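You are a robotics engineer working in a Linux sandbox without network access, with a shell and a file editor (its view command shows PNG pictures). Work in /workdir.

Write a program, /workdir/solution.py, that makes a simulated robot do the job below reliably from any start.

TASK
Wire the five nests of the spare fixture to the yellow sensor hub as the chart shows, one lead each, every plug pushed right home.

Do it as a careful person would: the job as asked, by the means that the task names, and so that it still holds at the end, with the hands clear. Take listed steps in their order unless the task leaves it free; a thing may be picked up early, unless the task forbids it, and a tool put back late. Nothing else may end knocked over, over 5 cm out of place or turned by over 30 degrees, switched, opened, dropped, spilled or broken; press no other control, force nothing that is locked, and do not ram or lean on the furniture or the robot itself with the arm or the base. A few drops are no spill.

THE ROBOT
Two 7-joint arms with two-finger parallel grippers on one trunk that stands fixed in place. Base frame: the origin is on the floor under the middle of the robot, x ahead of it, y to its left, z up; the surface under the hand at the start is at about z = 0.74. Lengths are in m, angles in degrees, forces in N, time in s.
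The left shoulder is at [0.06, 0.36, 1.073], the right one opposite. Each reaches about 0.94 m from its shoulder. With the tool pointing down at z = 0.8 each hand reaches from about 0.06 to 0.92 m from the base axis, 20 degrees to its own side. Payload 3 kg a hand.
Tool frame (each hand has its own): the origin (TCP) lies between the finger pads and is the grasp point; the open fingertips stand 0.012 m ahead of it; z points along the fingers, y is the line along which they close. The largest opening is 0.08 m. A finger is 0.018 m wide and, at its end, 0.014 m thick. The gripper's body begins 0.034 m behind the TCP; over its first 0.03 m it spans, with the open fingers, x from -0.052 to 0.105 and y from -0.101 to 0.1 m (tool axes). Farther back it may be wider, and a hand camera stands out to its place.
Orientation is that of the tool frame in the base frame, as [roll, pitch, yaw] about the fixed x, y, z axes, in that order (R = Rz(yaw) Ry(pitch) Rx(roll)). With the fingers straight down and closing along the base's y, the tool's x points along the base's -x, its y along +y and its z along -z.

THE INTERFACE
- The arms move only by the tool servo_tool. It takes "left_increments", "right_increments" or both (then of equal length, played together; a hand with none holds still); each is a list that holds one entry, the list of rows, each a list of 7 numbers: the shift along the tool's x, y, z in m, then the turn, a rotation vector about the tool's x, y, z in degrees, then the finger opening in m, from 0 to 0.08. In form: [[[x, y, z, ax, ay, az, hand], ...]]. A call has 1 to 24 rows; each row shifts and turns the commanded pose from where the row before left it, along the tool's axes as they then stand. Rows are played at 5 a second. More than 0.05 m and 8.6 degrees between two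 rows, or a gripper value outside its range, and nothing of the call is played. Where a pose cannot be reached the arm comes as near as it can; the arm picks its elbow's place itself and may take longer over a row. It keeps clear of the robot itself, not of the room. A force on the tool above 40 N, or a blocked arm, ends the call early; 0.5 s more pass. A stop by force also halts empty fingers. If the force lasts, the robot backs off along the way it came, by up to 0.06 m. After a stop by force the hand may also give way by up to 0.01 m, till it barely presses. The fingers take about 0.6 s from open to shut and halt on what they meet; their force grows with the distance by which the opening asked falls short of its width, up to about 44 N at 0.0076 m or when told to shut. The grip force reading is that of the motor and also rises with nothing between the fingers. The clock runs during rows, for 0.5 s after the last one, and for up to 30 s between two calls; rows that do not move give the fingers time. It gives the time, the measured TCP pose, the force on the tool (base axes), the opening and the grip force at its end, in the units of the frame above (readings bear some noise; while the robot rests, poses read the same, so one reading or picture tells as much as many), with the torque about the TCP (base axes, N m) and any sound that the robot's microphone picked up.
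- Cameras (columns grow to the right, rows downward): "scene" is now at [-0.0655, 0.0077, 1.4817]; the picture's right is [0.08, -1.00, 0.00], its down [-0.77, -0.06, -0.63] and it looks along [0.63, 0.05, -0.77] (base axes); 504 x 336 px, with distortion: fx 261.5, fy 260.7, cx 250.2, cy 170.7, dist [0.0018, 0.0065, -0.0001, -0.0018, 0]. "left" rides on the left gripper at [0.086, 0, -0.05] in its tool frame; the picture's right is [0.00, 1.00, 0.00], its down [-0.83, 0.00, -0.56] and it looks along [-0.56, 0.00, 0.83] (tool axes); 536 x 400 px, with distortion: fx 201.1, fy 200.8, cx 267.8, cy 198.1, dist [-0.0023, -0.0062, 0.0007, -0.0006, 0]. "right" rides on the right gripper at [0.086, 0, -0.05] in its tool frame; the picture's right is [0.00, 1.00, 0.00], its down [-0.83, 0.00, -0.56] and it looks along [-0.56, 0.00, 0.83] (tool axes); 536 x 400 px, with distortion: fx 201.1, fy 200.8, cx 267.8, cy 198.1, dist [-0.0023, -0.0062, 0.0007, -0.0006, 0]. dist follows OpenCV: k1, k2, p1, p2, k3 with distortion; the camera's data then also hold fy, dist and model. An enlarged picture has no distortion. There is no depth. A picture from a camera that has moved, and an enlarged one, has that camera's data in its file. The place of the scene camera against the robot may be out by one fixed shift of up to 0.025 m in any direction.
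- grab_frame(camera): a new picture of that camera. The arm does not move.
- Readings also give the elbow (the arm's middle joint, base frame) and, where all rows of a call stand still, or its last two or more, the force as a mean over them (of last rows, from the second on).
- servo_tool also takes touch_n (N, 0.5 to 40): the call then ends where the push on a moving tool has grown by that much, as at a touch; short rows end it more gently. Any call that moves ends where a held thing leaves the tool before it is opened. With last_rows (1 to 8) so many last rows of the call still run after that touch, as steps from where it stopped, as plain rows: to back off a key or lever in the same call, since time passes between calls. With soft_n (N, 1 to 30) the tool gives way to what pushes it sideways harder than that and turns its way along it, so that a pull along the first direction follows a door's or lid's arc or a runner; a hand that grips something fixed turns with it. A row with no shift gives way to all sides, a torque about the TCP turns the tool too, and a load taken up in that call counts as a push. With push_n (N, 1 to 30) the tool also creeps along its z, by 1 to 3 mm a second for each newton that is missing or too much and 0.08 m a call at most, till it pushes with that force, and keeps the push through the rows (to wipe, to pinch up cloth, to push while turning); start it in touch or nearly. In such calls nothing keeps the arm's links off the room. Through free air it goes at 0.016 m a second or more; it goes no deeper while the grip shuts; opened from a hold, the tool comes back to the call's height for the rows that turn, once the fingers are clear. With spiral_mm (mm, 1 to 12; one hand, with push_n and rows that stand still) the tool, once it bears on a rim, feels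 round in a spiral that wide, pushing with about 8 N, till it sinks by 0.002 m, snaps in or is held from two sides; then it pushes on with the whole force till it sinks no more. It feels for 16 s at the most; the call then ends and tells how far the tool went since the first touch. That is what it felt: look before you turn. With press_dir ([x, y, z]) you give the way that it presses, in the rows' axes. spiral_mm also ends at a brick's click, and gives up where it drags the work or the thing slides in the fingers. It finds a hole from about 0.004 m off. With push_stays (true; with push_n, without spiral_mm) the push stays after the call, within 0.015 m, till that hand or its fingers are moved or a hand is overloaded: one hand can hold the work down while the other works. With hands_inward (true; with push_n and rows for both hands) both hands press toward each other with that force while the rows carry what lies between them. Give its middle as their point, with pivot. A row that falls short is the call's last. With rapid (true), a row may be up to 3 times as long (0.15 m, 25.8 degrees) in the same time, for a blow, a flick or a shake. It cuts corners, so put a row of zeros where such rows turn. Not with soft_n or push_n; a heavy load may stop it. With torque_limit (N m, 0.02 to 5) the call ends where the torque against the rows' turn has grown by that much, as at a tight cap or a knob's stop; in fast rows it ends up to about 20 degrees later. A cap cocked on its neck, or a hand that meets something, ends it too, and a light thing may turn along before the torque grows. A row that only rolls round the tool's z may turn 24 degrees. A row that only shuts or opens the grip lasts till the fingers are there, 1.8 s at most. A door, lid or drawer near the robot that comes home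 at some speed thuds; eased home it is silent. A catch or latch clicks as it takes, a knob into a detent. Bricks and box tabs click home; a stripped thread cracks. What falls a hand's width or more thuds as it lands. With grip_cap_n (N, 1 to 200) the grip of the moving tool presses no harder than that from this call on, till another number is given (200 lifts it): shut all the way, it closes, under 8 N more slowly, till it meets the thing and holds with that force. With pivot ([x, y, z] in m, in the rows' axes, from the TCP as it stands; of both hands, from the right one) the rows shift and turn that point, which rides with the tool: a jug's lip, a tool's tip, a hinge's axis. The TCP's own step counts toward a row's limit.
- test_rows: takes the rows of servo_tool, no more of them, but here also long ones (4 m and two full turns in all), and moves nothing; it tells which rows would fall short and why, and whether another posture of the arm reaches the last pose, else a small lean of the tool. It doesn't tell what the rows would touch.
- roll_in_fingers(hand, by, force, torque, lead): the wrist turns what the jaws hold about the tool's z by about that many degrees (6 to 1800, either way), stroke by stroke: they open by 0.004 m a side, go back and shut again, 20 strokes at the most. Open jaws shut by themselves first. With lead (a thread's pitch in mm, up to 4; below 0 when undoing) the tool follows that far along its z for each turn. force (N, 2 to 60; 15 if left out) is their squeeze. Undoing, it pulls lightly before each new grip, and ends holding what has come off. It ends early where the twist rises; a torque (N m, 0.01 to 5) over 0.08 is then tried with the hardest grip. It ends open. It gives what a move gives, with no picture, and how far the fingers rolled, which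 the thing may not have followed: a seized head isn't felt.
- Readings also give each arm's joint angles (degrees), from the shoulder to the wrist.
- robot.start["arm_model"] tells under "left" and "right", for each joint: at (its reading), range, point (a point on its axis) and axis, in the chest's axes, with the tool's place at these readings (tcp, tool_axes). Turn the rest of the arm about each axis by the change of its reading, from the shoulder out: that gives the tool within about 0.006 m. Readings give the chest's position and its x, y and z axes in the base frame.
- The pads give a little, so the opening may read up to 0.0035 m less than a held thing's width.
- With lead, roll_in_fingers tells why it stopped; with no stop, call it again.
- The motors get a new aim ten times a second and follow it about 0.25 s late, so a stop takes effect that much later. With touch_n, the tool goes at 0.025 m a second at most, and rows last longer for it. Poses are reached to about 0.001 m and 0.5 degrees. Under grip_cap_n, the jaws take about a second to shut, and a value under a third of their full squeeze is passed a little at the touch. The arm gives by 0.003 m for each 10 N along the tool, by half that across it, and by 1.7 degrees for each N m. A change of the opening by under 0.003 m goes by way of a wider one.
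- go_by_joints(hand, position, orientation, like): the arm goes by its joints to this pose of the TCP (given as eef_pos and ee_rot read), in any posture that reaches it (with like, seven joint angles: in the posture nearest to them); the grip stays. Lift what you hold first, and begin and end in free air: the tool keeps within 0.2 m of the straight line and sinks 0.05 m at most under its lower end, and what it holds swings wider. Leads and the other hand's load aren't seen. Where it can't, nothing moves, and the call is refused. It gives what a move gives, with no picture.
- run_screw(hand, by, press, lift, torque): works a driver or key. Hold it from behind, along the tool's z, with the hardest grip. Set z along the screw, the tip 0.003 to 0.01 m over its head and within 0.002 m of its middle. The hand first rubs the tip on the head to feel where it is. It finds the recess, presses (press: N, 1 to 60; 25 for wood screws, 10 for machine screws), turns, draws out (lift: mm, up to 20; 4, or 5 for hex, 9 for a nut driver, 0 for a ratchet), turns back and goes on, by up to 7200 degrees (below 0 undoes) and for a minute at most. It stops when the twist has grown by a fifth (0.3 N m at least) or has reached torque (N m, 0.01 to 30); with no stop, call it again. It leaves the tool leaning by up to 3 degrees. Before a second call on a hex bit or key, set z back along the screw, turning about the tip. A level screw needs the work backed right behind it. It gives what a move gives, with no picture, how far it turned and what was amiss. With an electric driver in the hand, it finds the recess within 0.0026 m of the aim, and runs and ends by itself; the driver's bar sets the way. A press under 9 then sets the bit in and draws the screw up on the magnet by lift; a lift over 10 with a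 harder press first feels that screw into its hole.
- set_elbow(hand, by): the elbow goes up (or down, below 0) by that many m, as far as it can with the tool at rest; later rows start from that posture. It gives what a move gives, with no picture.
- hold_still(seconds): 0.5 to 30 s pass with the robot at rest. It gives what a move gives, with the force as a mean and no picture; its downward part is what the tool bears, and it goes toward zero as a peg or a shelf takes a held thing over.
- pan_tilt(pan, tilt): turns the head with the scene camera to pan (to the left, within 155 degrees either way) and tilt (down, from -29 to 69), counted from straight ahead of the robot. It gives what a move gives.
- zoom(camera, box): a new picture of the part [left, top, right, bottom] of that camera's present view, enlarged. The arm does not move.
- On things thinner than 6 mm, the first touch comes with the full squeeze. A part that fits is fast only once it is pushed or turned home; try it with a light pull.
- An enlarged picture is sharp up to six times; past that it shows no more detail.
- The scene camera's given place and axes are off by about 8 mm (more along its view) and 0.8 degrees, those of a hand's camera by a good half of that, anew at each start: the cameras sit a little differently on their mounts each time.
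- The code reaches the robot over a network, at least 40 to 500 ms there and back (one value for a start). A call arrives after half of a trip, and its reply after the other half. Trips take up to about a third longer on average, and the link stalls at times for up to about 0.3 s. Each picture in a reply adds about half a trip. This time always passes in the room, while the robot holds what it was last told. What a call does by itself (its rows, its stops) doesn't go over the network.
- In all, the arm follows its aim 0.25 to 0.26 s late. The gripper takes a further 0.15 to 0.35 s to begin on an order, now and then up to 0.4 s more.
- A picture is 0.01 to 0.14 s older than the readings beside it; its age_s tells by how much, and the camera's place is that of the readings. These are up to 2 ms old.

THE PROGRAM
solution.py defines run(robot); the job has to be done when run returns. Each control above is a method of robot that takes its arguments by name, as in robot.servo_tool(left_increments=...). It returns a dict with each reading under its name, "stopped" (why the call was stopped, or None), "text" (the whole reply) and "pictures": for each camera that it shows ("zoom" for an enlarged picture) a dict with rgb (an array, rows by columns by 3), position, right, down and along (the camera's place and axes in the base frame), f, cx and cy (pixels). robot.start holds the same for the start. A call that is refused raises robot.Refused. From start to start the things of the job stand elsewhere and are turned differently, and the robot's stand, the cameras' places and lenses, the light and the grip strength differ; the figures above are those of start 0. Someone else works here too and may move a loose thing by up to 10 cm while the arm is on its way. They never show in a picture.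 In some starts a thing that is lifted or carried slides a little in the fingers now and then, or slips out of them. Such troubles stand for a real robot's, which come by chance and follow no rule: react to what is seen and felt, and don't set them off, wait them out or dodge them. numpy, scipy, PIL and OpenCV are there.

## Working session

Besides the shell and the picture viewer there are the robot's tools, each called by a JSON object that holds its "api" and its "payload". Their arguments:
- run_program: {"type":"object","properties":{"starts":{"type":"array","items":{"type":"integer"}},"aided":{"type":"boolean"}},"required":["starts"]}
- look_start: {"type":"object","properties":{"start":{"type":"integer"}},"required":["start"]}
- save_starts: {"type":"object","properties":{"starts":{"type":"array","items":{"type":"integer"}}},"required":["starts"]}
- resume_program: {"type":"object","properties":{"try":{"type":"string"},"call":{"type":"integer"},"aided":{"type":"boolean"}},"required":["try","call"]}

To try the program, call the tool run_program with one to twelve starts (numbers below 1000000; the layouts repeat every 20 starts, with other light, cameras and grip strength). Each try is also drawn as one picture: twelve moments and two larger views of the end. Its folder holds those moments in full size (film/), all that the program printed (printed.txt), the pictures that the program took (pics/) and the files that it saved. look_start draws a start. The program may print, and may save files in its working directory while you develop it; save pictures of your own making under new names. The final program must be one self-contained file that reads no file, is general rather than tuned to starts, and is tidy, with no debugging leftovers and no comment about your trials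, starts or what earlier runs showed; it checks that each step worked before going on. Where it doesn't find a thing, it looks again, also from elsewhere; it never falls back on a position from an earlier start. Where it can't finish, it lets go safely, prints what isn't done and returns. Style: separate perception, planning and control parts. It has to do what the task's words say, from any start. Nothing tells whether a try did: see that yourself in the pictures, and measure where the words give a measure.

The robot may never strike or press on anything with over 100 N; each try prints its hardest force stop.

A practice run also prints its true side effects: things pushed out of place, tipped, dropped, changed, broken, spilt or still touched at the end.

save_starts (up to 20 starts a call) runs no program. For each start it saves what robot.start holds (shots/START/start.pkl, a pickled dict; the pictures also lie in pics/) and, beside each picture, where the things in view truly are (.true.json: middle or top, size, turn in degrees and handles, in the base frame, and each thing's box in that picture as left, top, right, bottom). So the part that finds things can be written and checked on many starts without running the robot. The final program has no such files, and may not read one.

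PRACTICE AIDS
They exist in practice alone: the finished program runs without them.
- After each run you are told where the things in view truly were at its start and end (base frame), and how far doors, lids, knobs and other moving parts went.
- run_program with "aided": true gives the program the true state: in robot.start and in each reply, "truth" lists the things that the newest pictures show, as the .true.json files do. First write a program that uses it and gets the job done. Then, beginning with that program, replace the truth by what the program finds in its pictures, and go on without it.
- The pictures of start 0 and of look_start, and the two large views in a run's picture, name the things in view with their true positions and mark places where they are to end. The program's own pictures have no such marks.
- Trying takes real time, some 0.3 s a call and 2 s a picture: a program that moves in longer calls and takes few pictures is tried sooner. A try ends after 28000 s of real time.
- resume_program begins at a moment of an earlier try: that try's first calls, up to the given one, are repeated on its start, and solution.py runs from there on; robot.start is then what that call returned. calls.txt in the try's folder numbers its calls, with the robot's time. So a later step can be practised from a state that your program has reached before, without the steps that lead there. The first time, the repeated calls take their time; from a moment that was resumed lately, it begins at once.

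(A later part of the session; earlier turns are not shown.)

{"api": "run_program", "payload": {"starts": [240,241,242,243,244,245,246,247,248,249], "aided": false}}

```text
start 240: the program ran to its end; ended at 2075 s after 911 calls; force stops 0; side effects: none; picture: runs/034_start240/film.png
truly, at the start (base frame, m): sensor lead middle [0.559, 0.531, 0.743]; sensor plug middle [0.706, 0.467, 0.747], turned -119.0 degrees; sensor plug middle [0.636, 0.464, 0.747], turned -119.0 degrees; sensor lead middle [0.446, 0.417, 0.743]; sensor plug middle [0.604, 0.398, 0.747], turned -102.0 degrees; sensor plug middle [0.538, 0.376, 0.747], turned -102.0 degrees; sensor lead middle [0.497, 0.335, 0.743]; sensor plug middle [0.656, 0.313, 0.747], turned -103.0 degrees; sensor plug middle [0.589, 0.292, 0.747], turned -103.0 degrees; sensor lead middle [0.613, -0.274, 0.743]; sensor plug middle [0.727, -0.17, 0.747], turned -52.0 degrees; sensor plug middle [0.702, -0.235, 0.747], turned -52.0 degrees; sensor lead middle [0.488, -0.316, 0.743]; sensor plug middle [0.626, -0.396, 0.747], turned -126.0 degrees; sensor plug middle [0.556, -0.391, 0.747], turned -126.0 degrees; wiring chart middle [0.862, 0.099, 0.873], turned -71.0 degrees
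truly, at the end (base frame, m): sensor lead middle [0.422, -0.03, 0.829]; sensor plug middle [0.518, -0.083, 0.79], turned 145.0 degrees; sensor plug middle [0.433, 0.075, 0.79], turned -90.0 degrees; sensor lead middle [0.508, -0.086, 0.829]; sensor plug middle [0.518, 0.01, 0.79], turned 124.0 degrees; sensor plug middle [0.433, -0.088, 0.79], turned -12.0 degrees; sensor lead middle [0.451, 0.113, 0.862]; sensor plug middle [0.432, -0.034, 0.79], turned -10.0 degrees; sensor plug middle [0.518, 0.196, 0.79], turned 123.0 degrees; sensor lead middle [0.481, -0.055, 0.903]; sensor plug middle [0.517, -0.176, 0.79], turned 60.0 degrees; sensor plug middle [0.433, 0.02, 0.79], turned -168.0 degrees; sensor lead middle [0.442, 0.059, 0.821]; sensor plug middle [0.518, 0.103, 0.79], turned 58.0 degrees; sensor plug middle [0.433, 0.129, 0.79], turned -168.0 degrees
nest 2 to hub A: a move ended early: stopped in row 12 (right hand): the held thing left the tool; the commanded pose is now the measured one
nest 4 to hub B: from close by, the plug is gone or has no room round it
nest 1 to hub D: from close by, the plug is gone or has no room round it
nest 1 to hub D: a move ended early: stopped in row 11 (left hand): the held thing left the tool; the commanded pose is now the measured one
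All five leads are wired.

start 241: the program ran to its end; ended at 1869 s after 922 calls; force stops 0; side effects: none; picture: runs/034_start241/film.png
truly, at the start (base frame, m): sensor lead middle [0.566, 0.489, 0.743]; sensor plug middle [0.718, 0.439, 0.747], turned -114.0 degrees; sensor plug middle [0.648, 0.43, 0.747], turned -114.0 degrees; sensor lead middle [0.569, 0.302, 0.743]; sensor plug middle [0.712, 0.374, 0.747], turned -74.0 degrees; sensor plug middle [0.669, 0.318, 0.747], turned -68.0 degrees; sensor lead middle [0.567, 0.325, 0.745]; sensor plug middle [0.716, 0.264, 0.747], turned -106.0 degrees; sensor plug middle [0.637, 0.254, 0.748], turned -123.0 degrees; sensor lead middle [0.609, -0.326, 0.743]; sensor plug middle [0.756, -0.265, 0.747], turned -73.0 degrees; sensor plug middle [0.71, -0.317, 0.747], turned -73.0 degrees; sensor lead middle [0.618, -0.373, 0.744]; sensor plug middle [0.773, -0.374, 0.747], turned -119.0 degrees; sensor plug middle [0.703, -0.377, 0.748], turned -119.0 degrees
truly, at the end (base frame, m): sensor lead middle [0.529, -0.109, 0.879]; sensor plug middle [0.483, -0.03, 0.79], turned -100.0 degrees; sensor plug middle [0.568, -0.225, 0.79], turned 169.0 degrees; sensor lead middle [0.481, 0.02, 0.806]; sensor plug middle [0.568, 0.053, 0.79], turned 167.0 degrees; sensor plug middle [0.483, 0.078, 0.79], turned -98.0 degrees; sensor lead middle [0.552, -0.032, 0.845]; sensor plug middle [0.483, 0.024, 0.79], turned -101.0 degrees; sensor plug middle [0.568, -0.133, 0.79], turned 168.0 degrees; sensor lead middle [0.483, -0.025, 0.809]; sensor plug middle [0.483, -0.138, 0.79], turned -58.0 degrees; sensor plug middle [0.567, -0.039, 0.791], turned -11.0 degrees; sensor lead middle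 [0.476, 0.045, 0.816]; sensor plug middle [0.568, 0.146, 0.79], turned -146.0 degrees; sensor plug middle [0.483, -0.083, 0.79], turned 35.0 degrees
nest 4 to hub B: the caught plug does not lie well in the fingers
nest 4 to hub B: the caught plug does not lie well in the fingers
nest 4 to hub B: the caught plug does not lie well in the fingers
nest 4 to hub B: the caught plug does not lie well in the fingers
All five leads are wired.

start 242: the program ran to its end; ended at 1767 s after 791 calls; force stops 0; side effects: none; picture: runs/034_start242/film.png
truly, at the start (base frame, m): sensor lead middle [0.71, 0.384, 0.743]; sensor plug middle [0.866, 0.415, 0.747], turned -81.0 degrees; sensor plug middle [0.812, 0.37, 0.747], turned -81.0 degrees; sensor lead middle [0.503, 0.33, 0.743]; sensor plug middle [0.662, 0.347, 0.747], turned -89.0 degrees; sensor plug middle [0.602, 0.31, 0.747], turned -89.0 degrees; sensor lead middle [0.664, 0.337, 0.748]; sensor plug middle [0.811, 0.293, 0.747], turned -104.0 degrees; sensor plug middle [0.744, 0.272, 0.747], turned -104.0 degrees; sensor lead middle [0.701, -0.253, 0.743]; sensor plug middle [0.842, -0.184, 0.747], turned -74.0 degrees; sensor plug middle [0.794, -0.234, 0.747], turned -74.0 degrees; sensor lead middle [0.604, -0.237, 0.747]; sensor plug middle [0.753, -0.289, 0.747], turned -113.0 degrees; sensor plug middle [0.684, -0.299, 0.747], turned -113.0 degrees
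truly, at the end (base frame, m): sensor lead middle [0.57, -0.046, 0.872]; sensor plug middle [0.533, 0.074, 0.79], turned 123.0 degrees; sensor plug middle [0.618, -0.083, 0.79], turned -33.0 degrees; sensor lead middle [0.545, -0.108, 0.835]; sensor plug middle [0.533, 0.02, 0.79], turned 104.0 degrees; sensor plug middle [0.618, -0.176, 0.79], turned -148.0 degrees; sensor lead middle [0.52, 0.104, 0.824]; sensor plug middle [0.532, -0.033, 0.79], turned -33.0 degrees; sensor plug middle [0.618, 0.196, 0.79], turned 148.0 degrees; sensor lead middle [0.601, -0.016, 0.906]; sensor plug middle [0.533, -0.088, 0.79], turned 14.0 degrees; sensor plug middle [0.618, 0.01, 0.79], turned 9.0 degrees; sensor lead middle [0.569, 0.101, 0.797]; sensor plug middle [0.618, 0.103, 0.79], turned -124.0 degrees; sensor plug middle [0.533, 0.128, 0.79], turned -168.0 degrees
nest 3 to hub E: a second lead has come up with the first
All five leads are wired.

start 243: the program ran to its end; ended at 1773 s after 889 calls; force stops 0; side effects: none; picture: runs/034_start243/film.png
truly, at the start (base frame, m): sensor lead middle [0.711, 0.405, 0.743]; sensor plug middle [0.871, 0.408, 0.747], turned -94.0 degrees; sensor plug middle [0.808, 0.376, 0.747], turned -94.0 degrees; sensor lead middle [0.553, 0.385, 0.743]; sensor plug middle [0.707, 0.341, 0.747], turned -111.0 degrees; sensor plug middle [0.638, 0.329, 0.747], turned -111.0 degrees; sensor lead middle [0.602, 0.266, 0.743]; sensor plug middle [0.761, 0.288, 0.747], turned -88.0 degrees; sensor plug middle [0.702, 0.249, 0.747], turned -88.0 degrees; sensor lead middle [0.707, -0.324, 0.743]; sensor plug middle [0.845, -0.244, 0.747], turned -65.0 degrees; sensor plug middle [0.805, -0.302, 0.747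], turned -65.0 degrees; sensor lead middle [0.559, -0.378, 0.743]; sensor plug middle [0.702, -0.448, 0.747], turned -121.0 degrees; sensor plug middle [0.632, -0.448, 0.747], turned -121.0 degrees
truly, at the end (base frame, m): sensor lead middle [0.542, 0.055, 0.838]; sensor plug middle [0.533, -0.084, 0.79], turned -13.0 degrees; sensor plug middle [0.618, 0.146, 0.79], turned 145.0 degrees; sensor lead middle [0.539, 0.021, 0.817]; sensor plug middle [0.618, 0.053, 0.79], turned 169.0 degrees; sensor plug middle [0.533, 0.078, 0.79], turned -100.0 degrees; sensor lead middle [0.569, -0.027, 0.81]; sensor plug middle [0.533, -0.138, 0.79], turned -11.0 degrees; sensor plug middle [0.618, -0.04, 0.79], turned 122.0 degrees; sensor lead middle [0.609, -0.022, 0.832]; sensor plug middle [0.533, 0.024, 0.79], turned 170.0 degrees; sensor plug middle [0.618, -0.133, 0.79], turned 101.0 degrees; sensor lead middle [0.624, -0.107, 0.827]; sensor plug middle [0.533, -0.03, 0.79], turned -169.0 degrees; sensor plug middle [0.619, -0.225, 0.79], turned 83.0 degrees
nest 3 to hub E: a move ended early: stopped in row 15 (left hand): the held thing left the tool; the commanded pose is now the measured one
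nest 4 to hub B: a move ended early: stopped in row 17 (right hand): the held thing left the tool; the commanded pose is now the measured one
nest 4 to hub B: a move ended early: stopped in row 14 (right hand): the held thing left the tool; the commanded pose is now the measured one
nest 4 to hub B: a move ended early: stopped in row 14 (right hand): the held thing left the tool; the commanded pose is now the measured one
nest 5 to hub C: a move ended early: stopped in row 18 (right hand): the held thing left the tool; the commanded pose is now the measured one
All five leads are wired.

start 244: the program ran to its end; ended at 1762 s after 817 calls; force stops 0; side effects: none; picture: runs/034_start244/film.png
truly, at the start (base frame, m): sensor lead middle [0.593, 0.394, 0.745]; sensor plug middle [0.756, 0.384, 0.747], turned -98.0 degrees; sensor plug middle [0.682, 0.358, 0.747], turned -97.0 degrees; sensor lead middle [0.623, 0.327, 0.745]; sensor plug middle [0.777, 0.287, 0.747], turned -104.0 degrees; sensor plug middle [0.709, 0.275, 0.747], turned -108.0 degrees; sensor lead middle [0.573, 0.271, 0.743]; sensor plug middle [0.709, 0.186, 0.747], turned -128.0 degrees; sensor plug middle [0.64, 0.195, 0.747], turned -128.0 degrees; sensor lead middle [0.653, -0.281, 0.777]; sensor plug middle [0.779, -0.278, 0.747], turned -75.0 degrees; sensor plug middle [0.724, -0.329, 0.747], turned -75.0 degrees; sensor lead middle [0.478, -0.408, 0.743]; sensor plug middle [0.632, -0.452, 0.747], turned -111.0 degrees; sensor plug middle [0.563, -0.464, 0.747], turned -111.0 degrees
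truly, at the end (base frame, m): sensor lead middle [0.551, -0.051, 0.845]; sensor plug middle [0.568, 0.096, 0.79], turned 102.0 degrees; sensor plug middle [0.483, -0.134, 0.79], turned -12.0 degrees; sensor lead middle [0.531, -0.1, 0.815]; sensor plug middle [0.483, -0.027, 0.79], turned -122.0 degrees; sensor plug middle [0.568, -0.183, 0.79], turned -169.0 degrees; sensor lead middle [0.562, -0.183, 0.832]; sensor plug middle [0.568, -0.09, 0.79], turned 101.0 degrees; sensor plug middle [0.483, -0.188, 0.79], turned 5.0 degrees; sensor lead middle [0.499, -0.193, 0.888]; sensor plug middle [0.568, -0.276, 0.79], turned 55.0 degrees; sensor plug middle [0.483, -0.08, 0.79], turned -147.0 degrees; sensor lead middle [0.48, -0.021, 0.819]; sensor plug middle [0.568, 0.003, 0.79], turned 56.0 degrees; sensor plug middle [0.483, 0.028, 0.79], turned -169.0 degrees
nest 1 to hub D: a move ended early: stopped in row 15 (left hand): the held thing left the tool; the commanded pose is now the measured one
All five leads are wired.

start 245: the program ran to its end; ended at 1541 s after 748 calls; force stops 0; side effects: none; picture: runs/034_start245/film.png
truly, at the start (base frame, m): sensor lead middle [0.498, 0.277, 0.744]; sensor plug middle [0.64, 0.349, 0.747], turned -67.0 degrees; sensor plug middle [0.599, 0.292, 0.747], turned -70.0 degrees; sensor lead middle [0.684, 0.234, 0.743]; sensor plug middle [0.843, 0.252, 0.747], turned -89.0 degrees; sensor plug middle [0.784, 0.215, 0.747], turned -89.0 degrees; sensor lead middle [0.505, 0.188, 0.743]; sensor plug middle [0.66, 0.149, 0.747], turned -109.0 degrees; sensor plug middle [0.592, 0.136, 0.747], turned -110.0 degrees; sensor lead middle [0.557, -0.468, 0.743]; sensor plug middle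 [0.7, -0.397, 0.747], turned -69.0 degrees; sensor plug middle [0.657, -0.452, 0.747], turned -69.0 degrees; sensor lead middle [0.629, -0.525, 0.743]; sensor plug middle [0.769, -0.449, 0.747], turned -67.0 degrees; sensor plug middle [0.728, -0.505, 0.747], turned -67.0 degrees
truly, at the end (base frame, m): sensor lead middle [0.61, -0.087, 0.847]; sensor plug middle [0.618, 0.046, 0.79], turned 124.0 degrees; sensor plug middle [0.533, -0.184, 0.79], turned -13.0 degrees; sensor lead middle [0.599, -0.219, 0.839]; sensor plug middle [0.534, -0.13, 0.79], turned -100.0 degrees; sensor plug middle [0.619, -0.326, 0.79], turned 168.0 degrees; sensor lead middle [0.524, -0.175, 0.814]; sensor plug middle [0.618, -0.233, 0.79], turned 168.0 degrees; sensor plug middle [0.533, -0.075, 0.79], turned -101.0 degrees; sensor lead middle [0.613, 0.02, 0.829]; sensor plug middle [0.533, -0.022, 0.79], turned -168.0 degrees; sensor plug middle [0.618, -0.047, 0.79], turned 58.0 degrees; sensor lead middle [0.551, -0.124, 0.836]; sensor plug middle [0.534, -0.237, 0.79], turned -127.0 degrees; sensor plug middle [0.618, -0.14, 0.79], turned -168.0 degrees
All five leads are wired.

start 246: the program ran to its end; ended at 1745 s after 740 calls; force stops 0; side effects: none; picture: runs/034_start246/film.png
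truly, at the start (base frame, m): sensor lead middle [0.509, 0.463, 0.743]; sensor plug middle [0.668, 0.476, 0.747], turned -91.0 degrees; sensor plug middle [0.608, 0.441, 0.747], turned -91.0 degrees; sensor lead middle [0.402, 0.38, 0.743]; sensor plug middle [0.559, 0.407, 0.747], turned -86.0 degrees; sensor plug middle [0.502, 0.366, 0.747], turned -86.0 degrees; sensor lead middle [0.507, 0.28, 0.743]; sensor plug middle [0.643, 0.341, 0.747], turned -57.0 degrees; sensor plug middle [0.614, 0.291, 0.747], turned -58.0 degrees; sensor lead middle [0.465, -0.273, 0.743]; sensor plug middle [0.62, -0.237, 0.747], turned -82.0 degrees; sensor plug middle [0.566, -0.28, 0.747], turned -82.0 degrees; sensor lead middle [0.535, -0.401, 0.743]; sensor plug middle [0.683, -0.341, 0.747], turned -73.0 degrees; sensor plug middle [0.636, -0.393, 0.747], turned -73.0 degrees; wiring chart middle [0.845, -0.077, 0.873], turned -107.0 degrees
truly, at the end (base frame, m): sensor lead middle [0.432, -0.098, 0.871]; sensor plug middle [0.518, -0.176, 0.79], turned 169.0 degrees; sensor plug middle [0.433, 0.02, 0.79], turned -99.0 degrees; sensor lead middle [0.429, 0.067, 0.806]; sensor plug middle [0.518, 0.103, 0.79], turned 169.0 degrees; sensor plug middle [0.433, 0.128, 0.79], turned -102.0 degrees; sensor lead middle [0.514, -0.088, 0.839]; sensor plug middle [0.518, 0.009, 0.791], turned 113.0 degrees; sensor plug middle [0.434, -0.088, 0.79], turned -55.0 degrees; sensor lead middle [0.496, 0.06, 0.859]; sensor plug middle [0.518, 0.196, 0.79], turned -9.0 degrees; sensor plug middle [0.433, -0.034, 0.79], turned -58.0 degrees; sensor lead middle [0.523, 0.023, 0.835]; sensor plug middle [0.433, 0.074, 0.79], turned -169.0 degrees; sensor plug middle [0.518, -0.083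, 0.79], turned 66.0 degrees
All five leads are wired.

start 247: the program ran to its end; ended at 1638 s after 815 calls; force stops 0; side effects: none; picture: runs/034_start247/film.png
truly, at the start (base frame, m): sensor lead middle [0.549, 0.463, 0.743]; sensor plug middle [0.705, 0.495, 0.747], turned -84.0 degrees; sensor plug middle [0.65, 0.453, 0.747], turned -84.0 degrees; sensor lead middle [0.61, 0.344, 0.743]; sensor plug middle [0.748, 0.424, 0.747], turned -65.0 degrees; sensor plug middle [0.709, 0.367, 0.747], turned -65.0 degrees; sensor lead middle [0.686, 0.306, 0.746]; sensor plug middle [0.836, 0.348, 0.747], turned -74.0 degrees; sensor plug middle [0.788, 0.297, 0.747], turned -74.0 degrees; sensor lead middle [0.59, -0.179, 0.749]; sensor plug middle [0.726, -0.255, 0.747], turned -120.0 degrees; sensor plug middle [0.655, -0.257, 0.747], turned -120.0 degrees; sensor lead middle [0.638, -0.36, 0.743]; sensor plug middle [0.798, -0.365, 0.747], turned -97.0 degrees; sensor plug middle [0.734, -0.393, 0.747], turned -97.0 degrees
truly, at the end (base frame, m): sensor lead middle [0.574, 0.103, 0.826]; sensor plug middle [0.582, -0.034, 0.791], turned -12.0 degrees; sensor plug middle [0.668, 0.196, 0.79], turned 146.0 degrees; sensor lead middle [0.579, 0.083, 0.805]; sensor plug middle [0.668, 0.103, 0.79], turned -7.0 degrees; sensor plug middle [0.583, 0.128, 0.79], turned -34.0 degrees; sensor lead middle [0.594, -0.02, 0.804]; sensor plug middle [0.583, -0.087, 0.79], turned 55.0 degrees; sensor plug middle [0.668, 0.01, 0.79], turned -76.0 degrees; sensor lead middle [0.677, -0.058, 0.875]; sensor plug middle [0.583, 0.02, 0.79], turned -169.0 degrees; sensor plug middle [0.668, -0.176, 0.79], turned 81.0 degrees; sensor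 lead middle [0.663, 0.041, 0.883]; sensor plug middle [0.668, -0.082, 0.79], turned 57.0 degrees; sensor plug middle [0.583, 0.074, 0.79], turned -147.0 degrees
All five leads are wired.

start 248: the program ran to its end; ended at 1518 s after 740 calls; force stops 0; side effects: none; picture: runs/034_start248/film.png
truly, at the start (base frame, m): sensor lead middle [0.436, 0.404, 0.745]; sensor plug middle [0.595, 0.421, 0.747], turned -90.0 degrees; sensor plug middle [0.535, 0.384, 0.747], turned -88.0 degrees; sensor lead middle [0.597, 0.403, 0.746]; sensor plug middle [0.746, 0.439, 0.747], turned -73.0 degrees; sensor plug middle [0.699, 0.386, 0.747], turned -73.0 degrees; sensor lead middle [0.497, 0.357, 0.743]; sensor plug middle [0.653, 0.323, 0.747], turned -108.0 degrees; sensor plug middle [0.585, 0.307, 0.747], turned -108.0 degrees; sensor lead middle [0.596, -0.187, 0.766]; sensor plug middle [0.716, -0.282, 0.747], turned -129.0 degrees; sensor plug middle [0.646, -0.272, 0.747], turned -129.0 degrees; sensor lead middle [0.428, -0.324, 0.743]; sensor plug middle [0.588, -0.325, 0.747], turned -96.0 degrees; sensor plug middle [0.525, -0.355, 0.747], turned -96.0 degrees
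truly, at the end (base frame, m): sensor lead middle [0.481, -0.098, 0.87]; sensor plug middle [0.568, -0.176, 0.79], turned 169.0 degrees; sensor plug middle [0.483, 0.02, 0.79], turned -100.0 degrees; sensor lead middle [0.473, 0.102, 0.821]; sensor plug middle [0.482, -0.034, 0.79], turned -42.0 degrees; sensor plug middle [0.568, 0.196, 0.79], turned 171.0 degrees; sensor lead middle [0.477, 0.065, 0.82]; sensor plug middle [0.568, 0.103, 0.79], turned 169.0 degrees; sensor plug middle [0.483, 0.128, 0.79], turned -103.0 degrees; sensor lead middle [0.511, 0.01, 0.808]; sensor plug middle [0.483, -0.089, 0.79], turned -55.0 degrees; sensor plug middle [0.568, 0.01, 0.79], turned 53.0 degrees; sensor lead middle [0.514, 0.012, 0.909]; sensor plug middle [0.568, -0.083, 0.79], turned 57.0 degrees; sensor plug middle [0.483, 0.074, 0.79], turned -168.0 degrees
All five leads are wired.

start 249: the program ran to its end; ended at 1504 s after 747 calls; force stops 0; side effects: none; picture: runs/034_start249/film.png
truly, at the start (base frame, m): sensor lead middle [0.458, 0.334, 0.743]; sensor plug middle [0.617, 0.345, 0.747], turned -92.0 degrees; sensor plug middle [0.556, 0.311, 0.747], turned -92.0 degrees; sensor lead middle [0.54, 0.325, 0.747]; sensor plug middle [0.675, 0.248, 0.747], turned -119.0 degrees; sensor plug middle [0.605, 0.246, 0.747], turned -119.0 degrees; sensor lead middle [0.49, 0.192, 0.743]; sensor plug middle [0.65, 0.187, 0.747], turned -97.0 degrees; sensor plug middle [0.586, 0.159, 0.747], turned -97.0 degrees; sensor lead middle [0.442, -0.322, 0.743]; sensor plug middle [0.585, -0.393, 0.747], turned -122.0 degrees; sensor plug middle [0.515, -0.392, 0.747], turned -122.0 degrees; sensor lead middle [0.443, -0.562,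 0.743]; sensor plug middle [0.586, -0.49, 0.747], turned -69.0 degrees; sensor plug middle [0.543, -0.545, 0.747], turned -69.0 degrees
truly, at the end (base frame, m): sensor lead middle [0.481, -0.248, 0.872]; sensor plug middle [0.568, -0.326, 0.79], turned 167.0 degrees; sensor plug middle [0.483, -0.13, 0.79], turned -100.0 degrees; sensor lead middle [0.466, -0.045, 0.841]; sensor plug middle [0.482, -0.184, 0.79], turned -11.0 degrees; sensor plug middle [0.568, 0.046, 0.79], turned 122.0 degrees; sensor lead middle [0.479, -0.082, 0.806]; sensor plug middle [0.568, -0.047, 0.79], turned 169.0 degrees; sensor plug middle [0.483, -0.021, 0.79], turned -101.0 degrees; sensor lead middle [0.536, -0.23, 0.897]; sensor plug middle [0.568, -0.14, 0.79], turned -168.0 degrees; sensor plug middle [0.483, -0.238, 0.79], turned -123.0 degrees; sensor lead middle [0.516, -0.14, 0.91]; sensor plug middle [0.568, -0.233, 0.79], turned 55.0 degrees; sensor plug middle [0.483, -0.076, 0.79], turned -170.0 degrees
All five leads are wired.
```

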